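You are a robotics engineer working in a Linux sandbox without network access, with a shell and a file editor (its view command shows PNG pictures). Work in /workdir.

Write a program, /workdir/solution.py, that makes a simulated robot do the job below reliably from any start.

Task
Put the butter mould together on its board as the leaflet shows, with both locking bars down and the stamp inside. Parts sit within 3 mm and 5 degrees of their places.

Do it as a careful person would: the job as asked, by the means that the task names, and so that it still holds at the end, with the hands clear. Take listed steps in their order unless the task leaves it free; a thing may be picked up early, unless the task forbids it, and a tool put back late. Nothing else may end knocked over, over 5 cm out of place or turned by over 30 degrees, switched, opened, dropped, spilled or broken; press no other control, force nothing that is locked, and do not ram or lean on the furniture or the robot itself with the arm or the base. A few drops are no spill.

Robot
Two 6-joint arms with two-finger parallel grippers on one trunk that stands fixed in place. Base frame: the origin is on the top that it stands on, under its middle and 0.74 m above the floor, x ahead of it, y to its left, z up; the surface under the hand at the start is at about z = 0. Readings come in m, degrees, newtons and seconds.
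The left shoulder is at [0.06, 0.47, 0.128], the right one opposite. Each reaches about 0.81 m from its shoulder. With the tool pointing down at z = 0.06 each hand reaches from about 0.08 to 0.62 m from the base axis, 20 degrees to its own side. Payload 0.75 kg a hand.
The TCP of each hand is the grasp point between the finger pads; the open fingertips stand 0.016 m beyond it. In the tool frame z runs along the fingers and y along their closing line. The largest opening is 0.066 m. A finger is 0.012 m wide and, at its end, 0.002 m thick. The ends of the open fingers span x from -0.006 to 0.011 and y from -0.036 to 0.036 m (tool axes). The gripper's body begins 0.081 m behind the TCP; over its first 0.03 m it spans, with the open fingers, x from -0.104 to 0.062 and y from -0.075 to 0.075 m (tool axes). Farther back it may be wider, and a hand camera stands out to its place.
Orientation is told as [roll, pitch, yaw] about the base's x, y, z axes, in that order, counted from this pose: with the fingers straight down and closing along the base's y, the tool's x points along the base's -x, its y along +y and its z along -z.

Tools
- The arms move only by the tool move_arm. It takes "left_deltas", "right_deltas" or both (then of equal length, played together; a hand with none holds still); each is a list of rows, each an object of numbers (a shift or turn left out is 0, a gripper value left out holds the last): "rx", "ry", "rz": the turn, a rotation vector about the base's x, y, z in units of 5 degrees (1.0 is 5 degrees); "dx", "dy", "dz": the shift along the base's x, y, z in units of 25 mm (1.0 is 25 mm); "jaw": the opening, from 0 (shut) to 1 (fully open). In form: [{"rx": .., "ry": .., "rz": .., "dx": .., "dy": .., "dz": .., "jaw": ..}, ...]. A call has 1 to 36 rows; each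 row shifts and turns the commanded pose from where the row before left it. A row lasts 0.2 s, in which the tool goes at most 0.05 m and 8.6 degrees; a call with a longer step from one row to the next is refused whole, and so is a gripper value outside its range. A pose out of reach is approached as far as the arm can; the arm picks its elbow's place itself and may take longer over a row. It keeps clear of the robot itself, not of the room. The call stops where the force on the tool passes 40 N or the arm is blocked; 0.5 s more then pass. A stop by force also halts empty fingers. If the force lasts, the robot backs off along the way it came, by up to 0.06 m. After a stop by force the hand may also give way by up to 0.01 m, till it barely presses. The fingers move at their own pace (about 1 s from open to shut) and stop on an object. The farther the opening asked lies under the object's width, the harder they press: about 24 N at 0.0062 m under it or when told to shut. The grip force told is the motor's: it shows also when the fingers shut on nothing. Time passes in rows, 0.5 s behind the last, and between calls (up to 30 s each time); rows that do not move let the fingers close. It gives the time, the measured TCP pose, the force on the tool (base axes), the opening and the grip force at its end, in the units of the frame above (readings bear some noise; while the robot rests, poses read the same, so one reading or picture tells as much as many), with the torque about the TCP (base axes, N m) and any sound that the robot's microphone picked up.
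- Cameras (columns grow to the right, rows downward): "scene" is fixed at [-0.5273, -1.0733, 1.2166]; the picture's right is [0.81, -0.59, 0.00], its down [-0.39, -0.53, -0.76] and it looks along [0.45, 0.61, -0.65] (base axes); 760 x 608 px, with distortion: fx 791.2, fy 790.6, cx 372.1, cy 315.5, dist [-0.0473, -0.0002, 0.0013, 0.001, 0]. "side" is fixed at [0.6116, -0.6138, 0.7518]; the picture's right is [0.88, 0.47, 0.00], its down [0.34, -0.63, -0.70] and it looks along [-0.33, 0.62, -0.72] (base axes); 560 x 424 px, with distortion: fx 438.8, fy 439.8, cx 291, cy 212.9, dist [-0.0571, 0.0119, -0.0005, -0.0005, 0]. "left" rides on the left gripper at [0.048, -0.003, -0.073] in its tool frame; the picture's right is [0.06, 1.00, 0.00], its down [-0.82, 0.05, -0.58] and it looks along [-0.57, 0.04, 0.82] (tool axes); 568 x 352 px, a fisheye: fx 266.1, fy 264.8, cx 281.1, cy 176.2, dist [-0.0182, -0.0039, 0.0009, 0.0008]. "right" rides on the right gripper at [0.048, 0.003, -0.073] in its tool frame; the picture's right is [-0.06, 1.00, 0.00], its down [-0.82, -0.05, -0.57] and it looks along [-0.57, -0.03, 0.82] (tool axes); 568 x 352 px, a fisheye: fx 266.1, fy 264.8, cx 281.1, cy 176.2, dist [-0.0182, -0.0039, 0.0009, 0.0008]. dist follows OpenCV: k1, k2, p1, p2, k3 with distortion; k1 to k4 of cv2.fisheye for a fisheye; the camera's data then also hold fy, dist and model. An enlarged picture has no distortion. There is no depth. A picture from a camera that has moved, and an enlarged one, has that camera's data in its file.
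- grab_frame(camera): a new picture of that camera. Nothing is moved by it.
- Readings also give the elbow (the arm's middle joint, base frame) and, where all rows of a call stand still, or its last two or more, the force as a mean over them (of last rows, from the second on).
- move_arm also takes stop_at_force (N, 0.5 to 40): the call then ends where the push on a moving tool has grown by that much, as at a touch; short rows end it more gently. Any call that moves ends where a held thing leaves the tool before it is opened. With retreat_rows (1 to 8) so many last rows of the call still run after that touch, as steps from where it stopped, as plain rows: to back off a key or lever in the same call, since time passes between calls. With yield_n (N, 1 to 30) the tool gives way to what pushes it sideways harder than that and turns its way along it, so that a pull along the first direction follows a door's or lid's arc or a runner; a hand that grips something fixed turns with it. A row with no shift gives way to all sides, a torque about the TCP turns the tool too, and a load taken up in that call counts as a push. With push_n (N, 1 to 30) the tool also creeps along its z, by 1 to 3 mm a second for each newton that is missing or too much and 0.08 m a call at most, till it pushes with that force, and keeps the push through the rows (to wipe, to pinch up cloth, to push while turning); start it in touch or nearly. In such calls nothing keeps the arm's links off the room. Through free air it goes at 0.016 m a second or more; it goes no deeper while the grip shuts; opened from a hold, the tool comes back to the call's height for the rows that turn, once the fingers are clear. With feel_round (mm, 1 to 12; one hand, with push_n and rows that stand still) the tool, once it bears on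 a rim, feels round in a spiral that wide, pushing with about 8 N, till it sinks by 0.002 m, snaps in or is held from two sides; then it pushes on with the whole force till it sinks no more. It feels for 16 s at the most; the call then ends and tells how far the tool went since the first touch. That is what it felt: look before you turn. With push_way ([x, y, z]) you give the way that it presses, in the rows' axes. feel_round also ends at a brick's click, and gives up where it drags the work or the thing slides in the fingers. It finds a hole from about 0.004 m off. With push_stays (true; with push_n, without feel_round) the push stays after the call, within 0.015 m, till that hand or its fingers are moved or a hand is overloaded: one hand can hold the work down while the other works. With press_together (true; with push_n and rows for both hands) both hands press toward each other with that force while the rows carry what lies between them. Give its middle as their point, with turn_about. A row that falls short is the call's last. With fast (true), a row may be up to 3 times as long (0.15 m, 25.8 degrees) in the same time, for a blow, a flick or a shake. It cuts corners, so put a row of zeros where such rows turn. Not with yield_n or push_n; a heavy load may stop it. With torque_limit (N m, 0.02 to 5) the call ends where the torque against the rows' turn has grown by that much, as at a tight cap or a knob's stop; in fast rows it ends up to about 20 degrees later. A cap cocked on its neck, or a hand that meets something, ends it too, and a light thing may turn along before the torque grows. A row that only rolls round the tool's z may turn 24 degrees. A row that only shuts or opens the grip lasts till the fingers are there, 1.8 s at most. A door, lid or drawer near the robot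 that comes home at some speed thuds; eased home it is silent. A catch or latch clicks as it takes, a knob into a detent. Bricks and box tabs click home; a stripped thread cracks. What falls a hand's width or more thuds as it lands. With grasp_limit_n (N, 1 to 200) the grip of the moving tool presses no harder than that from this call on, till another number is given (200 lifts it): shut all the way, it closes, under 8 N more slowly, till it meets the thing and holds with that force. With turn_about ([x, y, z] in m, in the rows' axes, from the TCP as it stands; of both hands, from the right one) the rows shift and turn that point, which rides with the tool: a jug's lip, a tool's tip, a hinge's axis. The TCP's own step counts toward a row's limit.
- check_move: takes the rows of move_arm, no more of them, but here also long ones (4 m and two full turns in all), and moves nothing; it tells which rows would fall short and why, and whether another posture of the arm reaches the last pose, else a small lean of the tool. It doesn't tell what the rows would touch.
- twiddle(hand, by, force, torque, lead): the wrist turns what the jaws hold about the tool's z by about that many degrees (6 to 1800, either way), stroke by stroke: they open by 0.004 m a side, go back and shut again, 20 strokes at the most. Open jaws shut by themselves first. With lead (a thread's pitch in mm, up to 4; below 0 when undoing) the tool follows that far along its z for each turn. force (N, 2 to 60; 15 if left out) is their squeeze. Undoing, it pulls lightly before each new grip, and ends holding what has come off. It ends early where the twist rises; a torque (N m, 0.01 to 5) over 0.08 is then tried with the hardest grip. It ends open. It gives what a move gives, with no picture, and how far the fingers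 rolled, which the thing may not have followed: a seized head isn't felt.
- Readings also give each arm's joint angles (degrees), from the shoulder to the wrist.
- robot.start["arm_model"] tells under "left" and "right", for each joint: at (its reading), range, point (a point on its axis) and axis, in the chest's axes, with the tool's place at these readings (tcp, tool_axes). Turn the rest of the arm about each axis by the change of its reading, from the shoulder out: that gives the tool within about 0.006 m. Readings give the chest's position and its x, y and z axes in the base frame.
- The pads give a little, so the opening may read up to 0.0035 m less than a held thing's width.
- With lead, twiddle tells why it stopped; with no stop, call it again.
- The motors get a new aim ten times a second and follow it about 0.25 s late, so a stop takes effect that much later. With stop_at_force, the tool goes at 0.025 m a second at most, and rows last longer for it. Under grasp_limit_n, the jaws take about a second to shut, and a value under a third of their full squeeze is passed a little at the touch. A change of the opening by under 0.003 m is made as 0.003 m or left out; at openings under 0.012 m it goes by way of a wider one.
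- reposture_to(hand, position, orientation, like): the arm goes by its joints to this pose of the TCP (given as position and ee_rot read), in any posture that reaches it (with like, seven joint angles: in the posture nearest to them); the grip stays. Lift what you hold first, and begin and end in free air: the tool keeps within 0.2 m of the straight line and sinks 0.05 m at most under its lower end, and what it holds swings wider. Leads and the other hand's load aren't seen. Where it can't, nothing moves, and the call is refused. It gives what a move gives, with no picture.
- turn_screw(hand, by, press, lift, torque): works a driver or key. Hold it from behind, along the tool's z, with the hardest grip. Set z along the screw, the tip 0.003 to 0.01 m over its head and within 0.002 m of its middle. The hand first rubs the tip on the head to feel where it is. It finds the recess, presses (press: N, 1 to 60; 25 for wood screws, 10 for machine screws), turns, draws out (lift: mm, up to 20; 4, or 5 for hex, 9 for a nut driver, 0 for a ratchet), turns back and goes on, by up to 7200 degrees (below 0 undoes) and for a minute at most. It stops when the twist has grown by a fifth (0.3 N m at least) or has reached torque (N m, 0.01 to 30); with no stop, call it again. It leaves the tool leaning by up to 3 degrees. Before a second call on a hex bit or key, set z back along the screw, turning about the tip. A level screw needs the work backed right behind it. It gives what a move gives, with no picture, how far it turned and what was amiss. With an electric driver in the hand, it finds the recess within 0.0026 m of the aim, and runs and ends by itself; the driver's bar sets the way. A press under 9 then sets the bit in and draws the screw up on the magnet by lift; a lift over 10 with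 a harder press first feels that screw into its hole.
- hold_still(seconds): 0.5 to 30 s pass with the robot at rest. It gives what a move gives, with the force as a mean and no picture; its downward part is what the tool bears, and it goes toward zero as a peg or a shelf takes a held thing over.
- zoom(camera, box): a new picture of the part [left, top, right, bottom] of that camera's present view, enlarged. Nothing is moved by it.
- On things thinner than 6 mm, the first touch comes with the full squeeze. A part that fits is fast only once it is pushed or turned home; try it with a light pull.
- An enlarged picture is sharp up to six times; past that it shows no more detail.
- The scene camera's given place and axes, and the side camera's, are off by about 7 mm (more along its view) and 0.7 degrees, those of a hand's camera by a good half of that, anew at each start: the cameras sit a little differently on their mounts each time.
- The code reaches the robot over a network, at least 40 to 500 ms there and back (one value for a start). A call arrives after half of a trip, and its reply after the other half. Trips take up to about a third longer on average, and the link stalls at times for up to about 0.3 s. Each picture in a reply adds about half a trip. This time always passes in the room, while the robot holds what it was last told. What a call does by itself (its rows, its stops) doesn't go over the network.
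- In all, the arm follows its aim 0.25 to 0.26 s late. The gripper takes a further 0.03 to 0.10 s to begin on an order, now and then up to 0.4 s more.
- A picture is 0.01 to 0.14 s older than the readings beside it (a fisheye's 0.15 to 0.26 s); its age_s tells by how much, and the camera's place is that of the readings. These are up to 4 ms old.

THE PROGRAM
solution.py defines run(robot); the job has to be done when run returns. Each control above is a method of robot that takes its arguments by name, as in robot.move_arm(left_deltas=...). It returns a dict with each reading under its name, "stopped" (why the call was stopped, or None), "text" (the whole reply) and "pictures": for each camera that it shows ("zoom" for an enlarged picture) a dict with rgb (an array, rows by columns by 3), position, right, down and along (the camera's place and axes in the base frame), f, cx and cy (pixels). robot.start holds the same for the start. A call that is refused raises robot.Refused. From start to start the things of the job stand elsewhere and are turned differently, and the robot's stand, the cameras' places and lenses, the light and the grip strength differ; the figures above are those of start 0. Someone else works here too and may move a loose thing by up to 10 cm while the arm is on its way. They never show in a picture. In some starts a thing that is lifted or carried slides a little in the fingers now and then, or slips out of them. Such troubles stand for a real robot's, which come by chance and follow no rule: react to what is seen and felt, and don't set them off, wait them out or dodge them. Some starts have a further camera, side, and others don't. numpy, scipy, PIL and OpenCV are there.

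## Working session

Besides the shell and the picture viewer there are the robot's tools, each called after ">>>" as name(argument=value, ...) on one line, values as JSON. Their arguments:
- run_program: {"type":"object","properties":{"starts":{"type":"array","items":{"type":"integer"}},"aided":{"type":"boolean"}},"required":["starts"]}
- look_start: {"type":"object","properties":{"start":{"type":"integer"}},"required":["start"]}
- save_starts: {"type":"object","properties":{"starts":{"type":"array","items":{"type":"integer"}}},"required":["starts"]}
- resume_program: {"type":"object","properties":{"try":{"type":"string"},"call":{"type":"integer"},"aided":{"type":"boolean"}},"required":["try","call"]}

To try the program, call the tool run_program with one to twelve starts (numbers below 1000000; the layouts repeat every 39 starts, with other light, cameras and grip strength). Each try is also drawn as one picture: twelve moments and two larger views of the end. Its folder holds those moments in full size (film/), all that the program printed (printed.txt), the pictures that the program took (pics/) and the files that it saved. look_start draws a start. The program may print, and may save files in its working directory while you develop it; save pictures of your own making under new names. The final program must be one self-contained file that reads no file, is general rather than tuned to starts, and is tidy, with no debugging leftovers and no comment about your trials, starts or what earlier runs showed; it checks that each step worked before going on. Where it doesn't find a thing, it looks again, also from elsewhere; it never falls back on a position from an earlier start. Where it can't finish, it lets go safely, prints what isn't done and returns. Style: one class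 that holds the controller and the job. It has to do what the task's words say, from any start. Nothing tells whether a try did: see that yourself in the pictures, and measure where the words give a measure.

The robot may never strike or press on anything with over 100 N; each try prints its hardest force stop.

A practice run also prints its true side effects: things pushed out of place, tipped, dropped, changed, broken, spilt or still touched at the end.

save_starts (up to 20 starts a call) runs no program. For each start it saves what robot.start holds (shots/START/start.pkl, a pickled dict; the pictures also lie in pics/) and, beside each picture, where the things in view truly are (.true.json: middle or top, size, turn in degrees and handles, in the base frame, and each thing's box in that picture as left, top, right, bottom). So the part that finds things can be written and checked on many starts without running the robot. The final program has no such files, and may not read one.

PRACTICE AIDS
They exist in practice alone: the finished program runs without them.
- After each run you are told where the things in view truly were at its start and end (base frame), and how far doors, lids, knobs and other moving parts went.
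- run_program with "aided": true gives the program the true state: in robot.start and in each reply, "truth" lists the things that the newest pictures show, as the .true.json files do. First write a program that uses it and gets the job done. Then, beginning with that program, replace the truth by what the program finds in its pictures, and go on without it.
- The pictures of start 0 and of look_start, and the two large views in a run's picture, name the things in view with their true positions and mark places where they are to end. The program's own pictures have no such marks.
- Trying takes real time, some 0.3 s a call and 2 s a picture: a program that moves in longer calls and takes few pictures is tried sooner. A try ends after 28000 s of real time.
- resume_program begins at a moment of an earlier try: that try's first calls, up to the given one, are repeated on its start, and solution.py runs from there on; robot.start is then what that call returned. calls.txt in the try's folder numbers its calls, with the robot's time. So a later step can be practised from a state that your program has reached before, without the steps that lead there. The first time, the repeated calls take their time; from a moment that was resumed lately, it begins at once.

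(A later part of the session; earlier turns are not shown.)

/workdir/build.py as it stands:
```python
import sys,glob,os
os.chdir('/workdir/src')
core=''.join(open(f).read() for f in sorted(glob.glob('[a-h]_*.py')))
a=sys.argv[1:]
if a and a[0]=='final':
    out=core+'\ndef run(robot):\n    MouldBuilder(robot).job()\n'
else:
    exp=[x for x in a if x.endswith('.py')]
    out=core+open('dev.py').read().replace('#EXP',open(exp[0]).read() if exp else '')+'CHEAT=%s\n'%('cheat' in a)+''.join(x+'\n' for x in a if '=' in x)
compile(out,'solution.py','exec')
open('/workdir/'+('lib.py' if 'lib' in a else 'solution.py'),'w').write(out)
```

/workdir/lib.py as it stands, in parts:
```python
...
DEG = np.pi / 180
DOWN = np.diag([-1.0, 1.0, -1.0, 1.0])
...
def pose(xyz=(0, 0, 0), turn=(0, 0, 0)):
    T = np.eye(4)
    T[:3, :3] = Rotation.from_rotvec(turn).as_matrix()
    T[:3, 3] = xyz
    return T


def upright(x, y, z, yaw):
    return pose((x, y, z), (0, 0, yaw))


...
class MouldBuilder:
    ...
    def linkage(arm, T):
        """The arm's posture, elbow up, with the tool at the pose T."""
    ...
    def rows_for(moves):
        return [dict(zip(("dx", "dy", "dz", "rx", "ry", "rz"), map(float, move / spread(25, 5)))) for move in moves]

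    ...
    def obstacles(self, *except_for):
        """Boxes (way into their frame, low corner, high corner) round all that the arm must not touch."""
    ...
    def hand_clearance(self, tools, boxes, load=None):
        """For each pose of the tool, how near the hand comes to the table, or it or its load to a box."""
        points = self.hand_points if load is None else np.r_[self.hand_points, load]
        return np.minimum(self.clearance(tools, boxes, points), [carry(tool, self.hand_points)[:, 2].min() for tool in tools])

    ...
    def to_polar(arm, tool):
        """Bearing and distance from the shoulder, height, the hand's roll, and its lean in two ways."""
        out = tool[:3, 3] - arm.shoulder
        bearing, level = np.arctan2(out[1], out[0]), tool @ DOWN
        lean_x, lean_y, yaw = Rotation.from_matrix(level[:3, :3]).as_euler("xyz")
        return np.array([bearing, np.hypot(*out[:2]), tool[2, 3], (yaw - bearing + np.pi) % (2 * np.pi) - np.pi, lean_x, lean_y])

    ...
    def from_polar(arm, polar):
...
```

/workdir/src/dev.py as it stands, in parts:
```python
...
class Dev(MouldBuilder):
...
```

View /workdir/runs/028_start154/film.png

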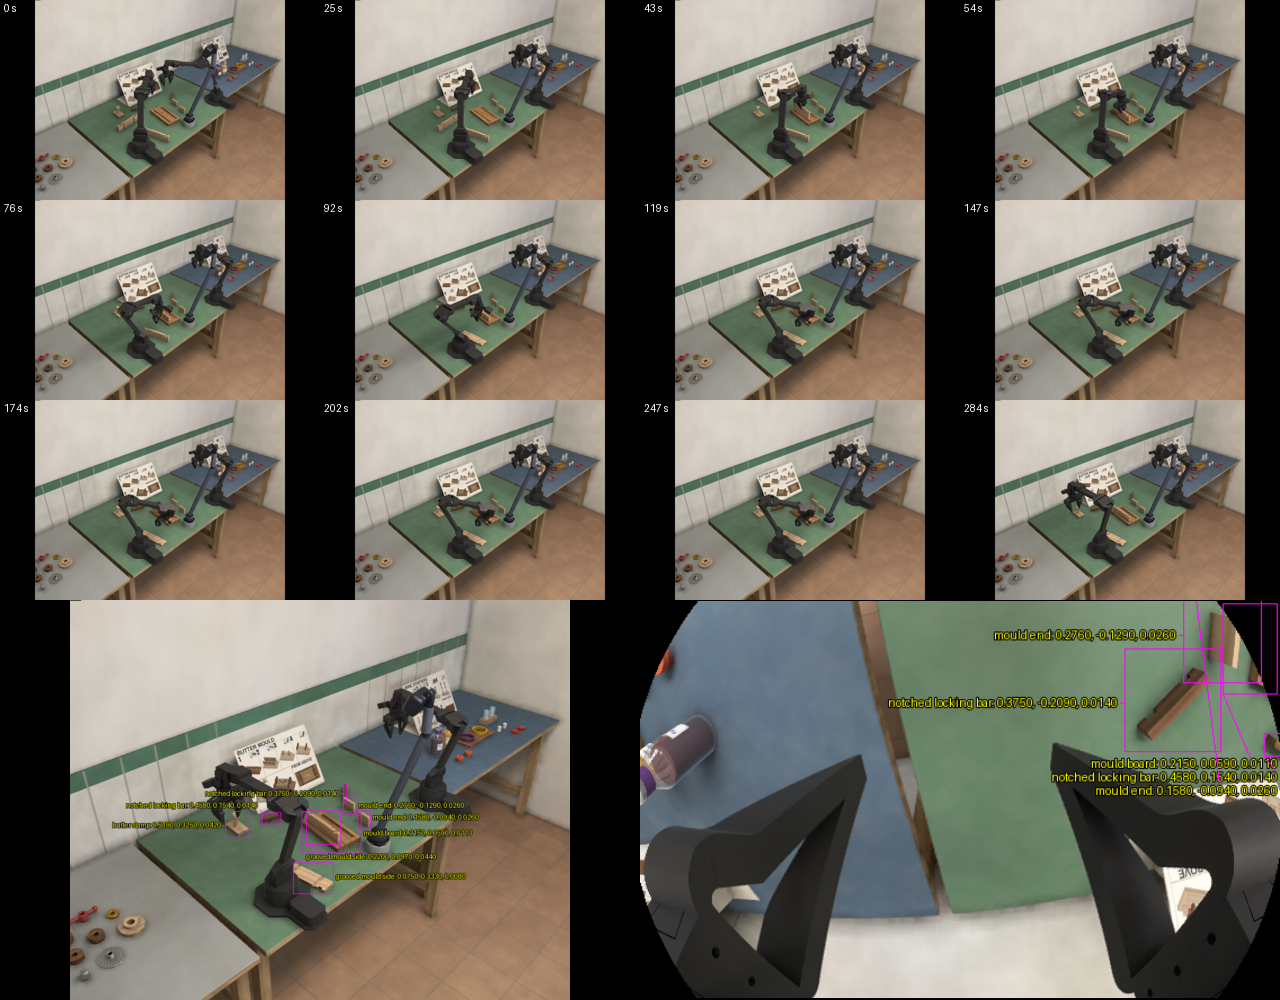

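```bash
cd /workdir && cat > src/dev_exp9.py <<'EOF'
def job(self):
    out=[]; R=self.random; t0=time.time()
    boxes=self.obstacles()
    while len(out)<1500 and time.time()-t0<900:
        arm=self.arms[len(out)%2]; sg=np.sign(arm.shoulder[1])
        mast=len(out)%6>=4
        if mast:
            a=R.uniform(-2.2,2.2); r=R.uniform(.06,.22); xy=np.array([np.cos(a),np.sin(a)])*r
        else:
            a=-sg*R.uniform(-0.8,2.4); r=R.uniform(.08,.26); xy=arm.shoulder[:2]+np.array([np.cos(a),np.sin(a)])*r
        d=R.uniform(0,2*np.pi); lean=R.uniform(0,60)*DEG*(R.random()<.8)
        T=pose((*xy,R.uniform(.02,.16)),(np.cos(d)*lean,np.sin(d)*lean,0))@upright(0,0,0,R.uniform(0,2*np.pi))@DOWN
        c=self.hand_clearance([T],boxes)[0]
        link=self.linkage(arm,T)
        if c<-0.01 or c>0.07 or abs(link.roll)>160*DEG or abs(self.to_polar(arm,T)[3])>160*DEG or link.bend>121*DEG or link.span>.59: continue
        p0=self.to_polar(arm,arm.read); p1=self.to_polar(arm,T); mid=p1.copy(); mid[1]=max(mid[1],.3) if not mast else .3; mid[2]=.2
        tools=[self.from_polar(arm,p) for p in np.linspace(p0,mid,6)[1:]]+[T]
        reads=[arm.read]+tools
        try: r=self.robot.r.check_move(**{arm.name+'_deltas':self.rows_for(map(twist,reads,reads[1:]))})
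        except self.robot.Refused as e: continue
        out.append((arm.name,T,r['text']))
    pickle.dump((out,self.robot.start['arm_model'],[a.shoulder for a in self.arms]),open('probe.pkl','wb'))
Dev.job=job
EOF
python3 build.py dev_exp9.py
```

```text
(no output)
```

```bash
cd /workdir && ls && ls runs | tail -20 && wc -l src/*.py && cat src/dev_exp9.py 2>/dev/null || cat dev_exp9.py
```

```text
build.py
dbg.py
e1.py
e2.py
e3.py
e4.py
ed.py
fit31.pkl
harness.py
lay.py
lay0.png
lay1.png
lib.py
m.png
m0.png
m1.png
m2.png
meas.py
mont.py
p1.py
pics
rp.py
rp2.py
runs
shots
solution.py
src
src_013
src_022
st.sh
start0
stat1.py
sv.py
t1.py
t10.py
t11.py
t12.py
t13.py
t14.py
t15.py
t2.py
t3.py
t4.py
t5.py
t6.py
t7.py
t8.py
t9.py
vis.py
vs.py
025_start125
025_start126
025_start127
025_start128
025_start129
025_start46
026_start117
027_start117
028_start122
028_start132
028_start133
028_start134
028_start135
028_start136
028_start137
028_start138
028_start152
028_start153
028_start154
028_start155
  189 src/a_head.py
   34 src/b_init.py
  255 src/c_vision.py
  254 src/d_motion.py
  116 src/dev.py
   46 src/dev_exp1.py
   66 src/dev_exp2.py
   13 src/dev_exp3.py
   20 src/dev_exp4.py
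   23 src/dev_exp5.py
   51 src/dev_exp6.py
   17 src/dev_exp7.py
   20 src/dev_exp8.py
   23 src/dev_exp9.py
   82 src/e_look.py
  199 src/f_survey.py
  110 src/g_job.py
  238 src/h_act.py
 1756 total
def job(self):
    out=[]; R=self.random; t0=time.time()
    boxes=self.obstacles()
    while len(out)<1500 and time.time()-t0<900:
        arm=self.arms[len(out)%2]; sg=np.sign(arm.shoulder[1])
        mast=len(out)%6>=4
        if mast:
            a=R.uniform(-2.2,2.2); r=R.uniform(.06,.22); xy=np.array([np.cos(a),np.sin(a)])*r
        else:
            a=-sg*R.uniform(-0.8,2.4); r=R.uniform(.08,.26); xy=arm.shoulder[:2]+np.array([np.cos(a),np.sin(a)])*r
        d=R.uniform(0,2*np.pi); lean=R.uniform(0,60)*DEG*(R.random()<.8)
        T=pose((*xy,R.uniform(.02,.16)),(np.cos(d)*lean,np.sin(d)*lean,0))@upright(0,0,0,R.uniform(0,2*np.pi))@DOWN
        c=self.hand_clearance([T],boxes)[0]
        link=self.linkage(arm,T)
        if c<-0.01 or c>0.07 or abs(link.roll)>160*DEG or abs(self.to_polar(arm,T)[3])>160*DEG or link.bend>121*DEG or link.span>.59: continue
        p0=self.to_polar(arm,arm.read); p1=self.to_polar(arm,T); mid=p1.copy(); mid[1]=max(mid[1],.3) if not mast else .3; mid[2]=.2
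        tools=[self.from_polar(arm,p) for p in np.linspace(p0,mid,6)[1:]]+[T]
        reads=[arm.read]+tools
        try: r=self.robot.r.check_move(**{arm.name+'_deltas':self.rows_for(map(twist,reads,reads[1:]))})
        except self.robot.Refused as e: continue
        out.append((arm.name,T,r['text']))
    pickle.dump((out,self.robot.start['arm_model'],[a.shoulder for a in self.arms]),open('probe.pkl','wb'))
Dev.job=job
```

```bash
cd /workdir && cat src/a_head.py src/b_init.py
```

```text
"""Puts the butter mould together: sides, ends, locking bars and stamp, in the leaflet's order.

The parts are found and followed by fitting their edges to the pictures. The same fit tells where
each hand truly is, so the arms' readings only have to bridge the short way between two looks.
A pose is a 4 x 4 matrix. A part's origin is the middle of its bottom, x its length, y its thickness.
"""
import itertools
import re
from types import SimpleNamespace

import cv2
import numpy as np
from scipy.spatial.transform import Rotation

MM = 0.001
DEG = np.pi / 180
DOWN = np.diag([-1.0, 1.0, -1.0, 1.0])

# Size (length, thickness, height) and cut-outs (x, y and z ranges) of the parts, in mm.
SHAPES = {
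    "board": ((250, 130, 22), [((-105.6, 105.6), (s * 29.4, s * 46.6), (14, 22)) for s in (-1, 1)]),
    "side": ((210, 16, 60), [cut for s in (-1, 1) for cut in (
        ((s * 49.4, s * 62.6), (3, 8), (0, 60)), ((s * 74.4, s * 91.6), (-8, 8), (52, 60)))]),
    "end": ((69, 12, 52), []),
    "bar": ((128, 16, 28), [((s * 29.4, s * 46.6), (-8, 8), (0, 10)) for s in (-1, 1)]),
    "stamp": ((97, 58, 14), []),
}
STAMP_HANDLE = [(13, 14, 20), (9, 20, 62), (16, 62, 84)]  # radius, from and to, in mm
BEVEL, KNOB_BEVEL = 0.8 * MM, 6 * MM
# Places on the board, in the leaflet's order: x, y, z in mm and the turn in degrees.
PLACES = {
    "side": [(0, -38, 14, 0), (0, 38, 14, 180)],
    "end": [(-56, 0, 22, 90), (56, 0, 22, 90)],
    "bar": [(-83, 0, 56, 90), (83, 0, 56, 90)],
    "stamp": [(0, 0, 22, 0)],
}
# Height of the grip on the part and its width there, in mm.
GRIP_HEIGHT = {"side": 41, "end": 38, "bar": 25, "stamp": 73}
GRIP_WIDTH = {"side": 16, "end": 12, "bar": 16, "stamp": 32}
# The way into a place: height and shift toward the leading end in mm, and tilt in degrees. One end
# enters first with room to spare and is then brought up to its wall, which lines up the other end.
ENTRIES = {
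    "side": [(14, -1.8, 2.2), (9.5, -1.8, 2.2), (7, 1.0, 2.2), (4, 1.0, 1.8), (0, 0, 0)],
    "end": [(58.5, -1.4, 7), (53.5, -1.4, 7), (50, 1.3, 7), (45, 1.3, 7), (36, 0, 0), (0, 0, 0)],
    "bar": [(17, 1.0, 6), (15, 1.0, 6), (12, -1.0, 6), (9.5, 0.8, 5), (7.5, 0.8, 5), (4.5, -0.8, 4), (0, 0, 0)],
    "stamp": [(58, -1.2, 7), (53, -1.2, 7), (50.5, 1.0, 7), (45, 1.0, 6), (36, 0, 0), (0, 0, 0)],
}
# Rolls about its length, in degrees, at which a fallen part lies on the table or leans on something.
FALLEN = {"side": 90, "end": 90, "bar": 90, "stamp": 101.5}
LEANING = (25, 50, 70)
JAMMED = 11.5 * DEG  # the lean at which a side wedges in its slot
# Sideways shifts, in mm, by which a part that rests on a rim feels for the opening.
SEARCH = (0, 0, 0, 0.9, 0.9, -0.9, -0.9, 1.7, 1.7, -1.7, -1.7)

SETBACKS = 25  # so often the robot looks again and goes on, before it gives up

TABLE_COLOUR = (0.8, 1.0, 0.795)  # red, green and blue under white light
LEAFLET_LEAN = 30 * DEG
LEAFLET_FOOT = (420 * MM, 193 * MM)
# The map of the table on which things are searched for.
CELL = 4 * MM
MAP_X, MAP_Y = np.arange(-0.5, 0.85, CELL), np.arange(-0.7, 0.7, CELL)

FULL_OPENING = 66 * MM
TRAVEL_HEIGHT = 115 * MM
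APPROACH = 25 * MM  # how far behind the close look at a part the hand takes its first one
UPPER_ARM, FOREARM, HAND = 0.306, 0.300, 0.200
# How far, either way, a joint's command can move before friction lets the joint follow.
PLAY = np.array([0.18, 0.5, 0.25, 0.1, 0.05, 0.35]) * DEG
STIFFNESS = 1.4 / MM  # N for each m by which the command lies beyond a touch
# Boxes (low and high corner, in mm) round the hand's body, in the tool frame.
HAND_BOXES = [((-30, -75, -111), (30, 75, -78)), ((-125, -25, -150), (-30, 25, -85)), ((30, -25, -105), (72, 25, -60)),
              ((-14, -45, -78), (20, 45, -38)), ((-30, -35, -230), (30, 35, -111))]
FINGER_POINTS = np.array([(x, s * y, z) for x in (-6, 8) for s in (-1, 1) for y, z in ((15, 16), (28, -12))]) * MM
# Outline of a finger: x, the distance outward from its pad, and z, in mm.
FINGER_OUTLINE = [(10.8, 16.6, -15), (6, 1.1, 16), (6, 0, 16), (-4, 0, 16), (-9.5, 0, -35)]
# Parts of a hand camera's picture to enlarge, as shares of its width and height.
WIDE, NEAR = (0, 0, 1, 1), (0.176, 0, 0.824, 0.5)
# How far, in pixels, the rounds of a fit look for an edge.
WIDE_SPANS = (14, 10, 7, 5, 3, 2)


class Record(SimpleNamespace):
    """Named fields; two records are the same only if they are one object."""
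    __eq__, __ne__, __hash__ = object.__eq__, object.__ne__, object.__hash__


def pose(xyz=(0, 0, 0), turn=(0, 0, 0)):
    T = np.eye(4)
    T[:3, :3] = Rotation.from_rotvec(turn).as_matrix()
    T[:3, 3] = xyz
    return T


def upright(x, y, z, yaw):
    return pose((x, y, z), (0, 0, yaw))


def yaw_of(T):
    return np.arctan2(T[1, 0], T[0, 0])


def inv(T):
    out = np.eye(4)
    out[:3, :3] = T[:3, :3].T
    out[:3, 3] = -T[:3, :3].T @ T[:3, 3]
    return out


def carry(T, points):
    return points @ T[:3, :3].T + T[:3, 3]


def gap(A, B):
    """Shift and turn from pose A to pose B, in the axes of A."""
    D = inv(A) @ B
    return np.r_[D[:3, 3], Rotation.from_matrix(D[:3, :3]).as_rotvec()]


def twist(A, B):
    """Shift and turn from pose A to pose B, in the base's axes."""
    return np.r_[B[:3, 3] - A[:3, 3], Rotation.from_matrix(B[:3, :3] @ A[:3, :3].T).as_rotvec()]


def twisted(T, move):
    out = pose(turn=move[3:]) @ T
    out[:3, 3] = T[:3, 3] + move[:3]
    return out


def raised(T, height):
    return pose((0, 0, height)) @ T


def tilt_of(T, axis=2):
    """How far one of the pose's axes is off the vertical, whichever way it points."""
    return np.arccos(min(abs(T[2, axis]), 1))


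def off_down(T):
    """How far the pose's z is from pointing straight down."""
    return np.arccos(np.clip(-T[2, 2], -1, 1))


def withdrawn(T, grip, distance):
    """The tool at a distance from its grip on a part: above an upright part, else backward along the fingers."""
    return raised(T @ grip, distance) if T[2, 2] > 0.99 else T @ grip @ pose((0, 0, -distance))


def spread(shift, turn):
    """Six numbers in m and radians from shifts in mm and turns in degrees."""
    return np.r_[np.broadcast_to(shift, 3) * MM, np.broadcast_to(turn, 3) * DEG]


def unit(v):
    return v / (np.linalg.norm(v, axis=-1, keepdims=True) + 1e-12)


def lattice(*axes):
    return np.stack(np.meshgrid(*axes, indexing="ij"), -1).reshape(-1, len(axes))


def box_points(low, high, step):
    return lattice(*[np.linspace(a, b, int(np.ceil((b - a) / step)) + 1) for a, b in zip(low, high)])


def without(things, others):
    return [thing for thing in things if thing not in others]


def share_of(mask, region):
    return (mask & region).sum() / max(region.sum(), 1)


def sample(image, uv, outside=0.0):
    """The picture's values at the pixels uv, of any shape."""
    flat = uv.reshape(-1, 2).astype(np.float32)
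    padded = np.resize(flat, (len(flat) // 1024 + 1, 1024, 2))
    values = cv2.remap(image, padded, None, cv2.INTER_LINEAR, borderValue=outside)
    return values.reshape((-1,) + image.shape[2:])[:len(flat)].reshape(uv.shape[:-1] + image.shape[2:])


def camera_pose(picture):
    u, _, vt = np.linalg.svd(np.array([picture["right"], picture["down"], picture["along"]]).T)
    T = pose(picture["position"])
    T[:3, :3] = u @ vt
    return T


MAST = pose((0.012, 0, 0.05), (0, -16 * DEG, 0))  # the robot's own pole, along z


class MouldBuilder:
    def __init__(self, robot):
        self.robot = robot
        self.models = {kind: self.build_model(kind) for kind in SHAPES}
        self.hand_points = np.vstack([box_points(low, high, 30) for low, high in HAND_BOXES]) * MM
        self.board = Record(kind="board", T=np.eye(4), seat=None)
        self.lost = [self.board] + [Record(kind=kind, T=None, seat=None) for kind in PLACES for _ in PLACES[kind]]
        self.parts, self.leaflet, self.wall = [], None, None
        self.table = np.ones((len(MAP_X), len(MAP_Y)), np.float32)
        self.random = np.random.default_rng(0)
        self.fixed = [self.new_eye(name) for name in ("scene", "side") if name in robot.start["pictures"]]
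        self.arms = [self.new_arm(name) for name in ("left", "right")]
        self.take_readings(robot.start)

    def new_eye(self, name):
        """A camera, with the gains that take out its colour cast."""
        first = self.robot.start["pictures"][name]
        rgb = cv2.GaussianBlur(first["rgb"].astype(np.float32), (0, 0), 1.5)
        r, g, b = cv2.split(rgb)
        table = (g > 50) & (g > 1.03 * r) & (2 * g > 1.15 * (r + b))
        gains = TABLE_COLOUR / np.median(rgb[table] / g[table, None], axis=0) if table.sum() > 500 else np.ones(3)
        return Record(name=name, T=camera_pose(first), first=first, gains=gains, doubt=spread(8, 0.8))

    def new_arm(self, name):
        start = self.robot.start
        read = self.read_pose(start, name)
        shoulder = np.add(start["chest position"], start["arm_model"][name]["point"][1])
        eye = self.new_eye(name)
        return Record(name=name, shoulder=shoulder, read=read, eye=eye, mount=inv(read) @ eye.T, bias=np.zeros(12),
                      slack=np.zeros(6), last_look=None, mishaps=[], held=None, grip=None, hold=None, taken_from=None)
```

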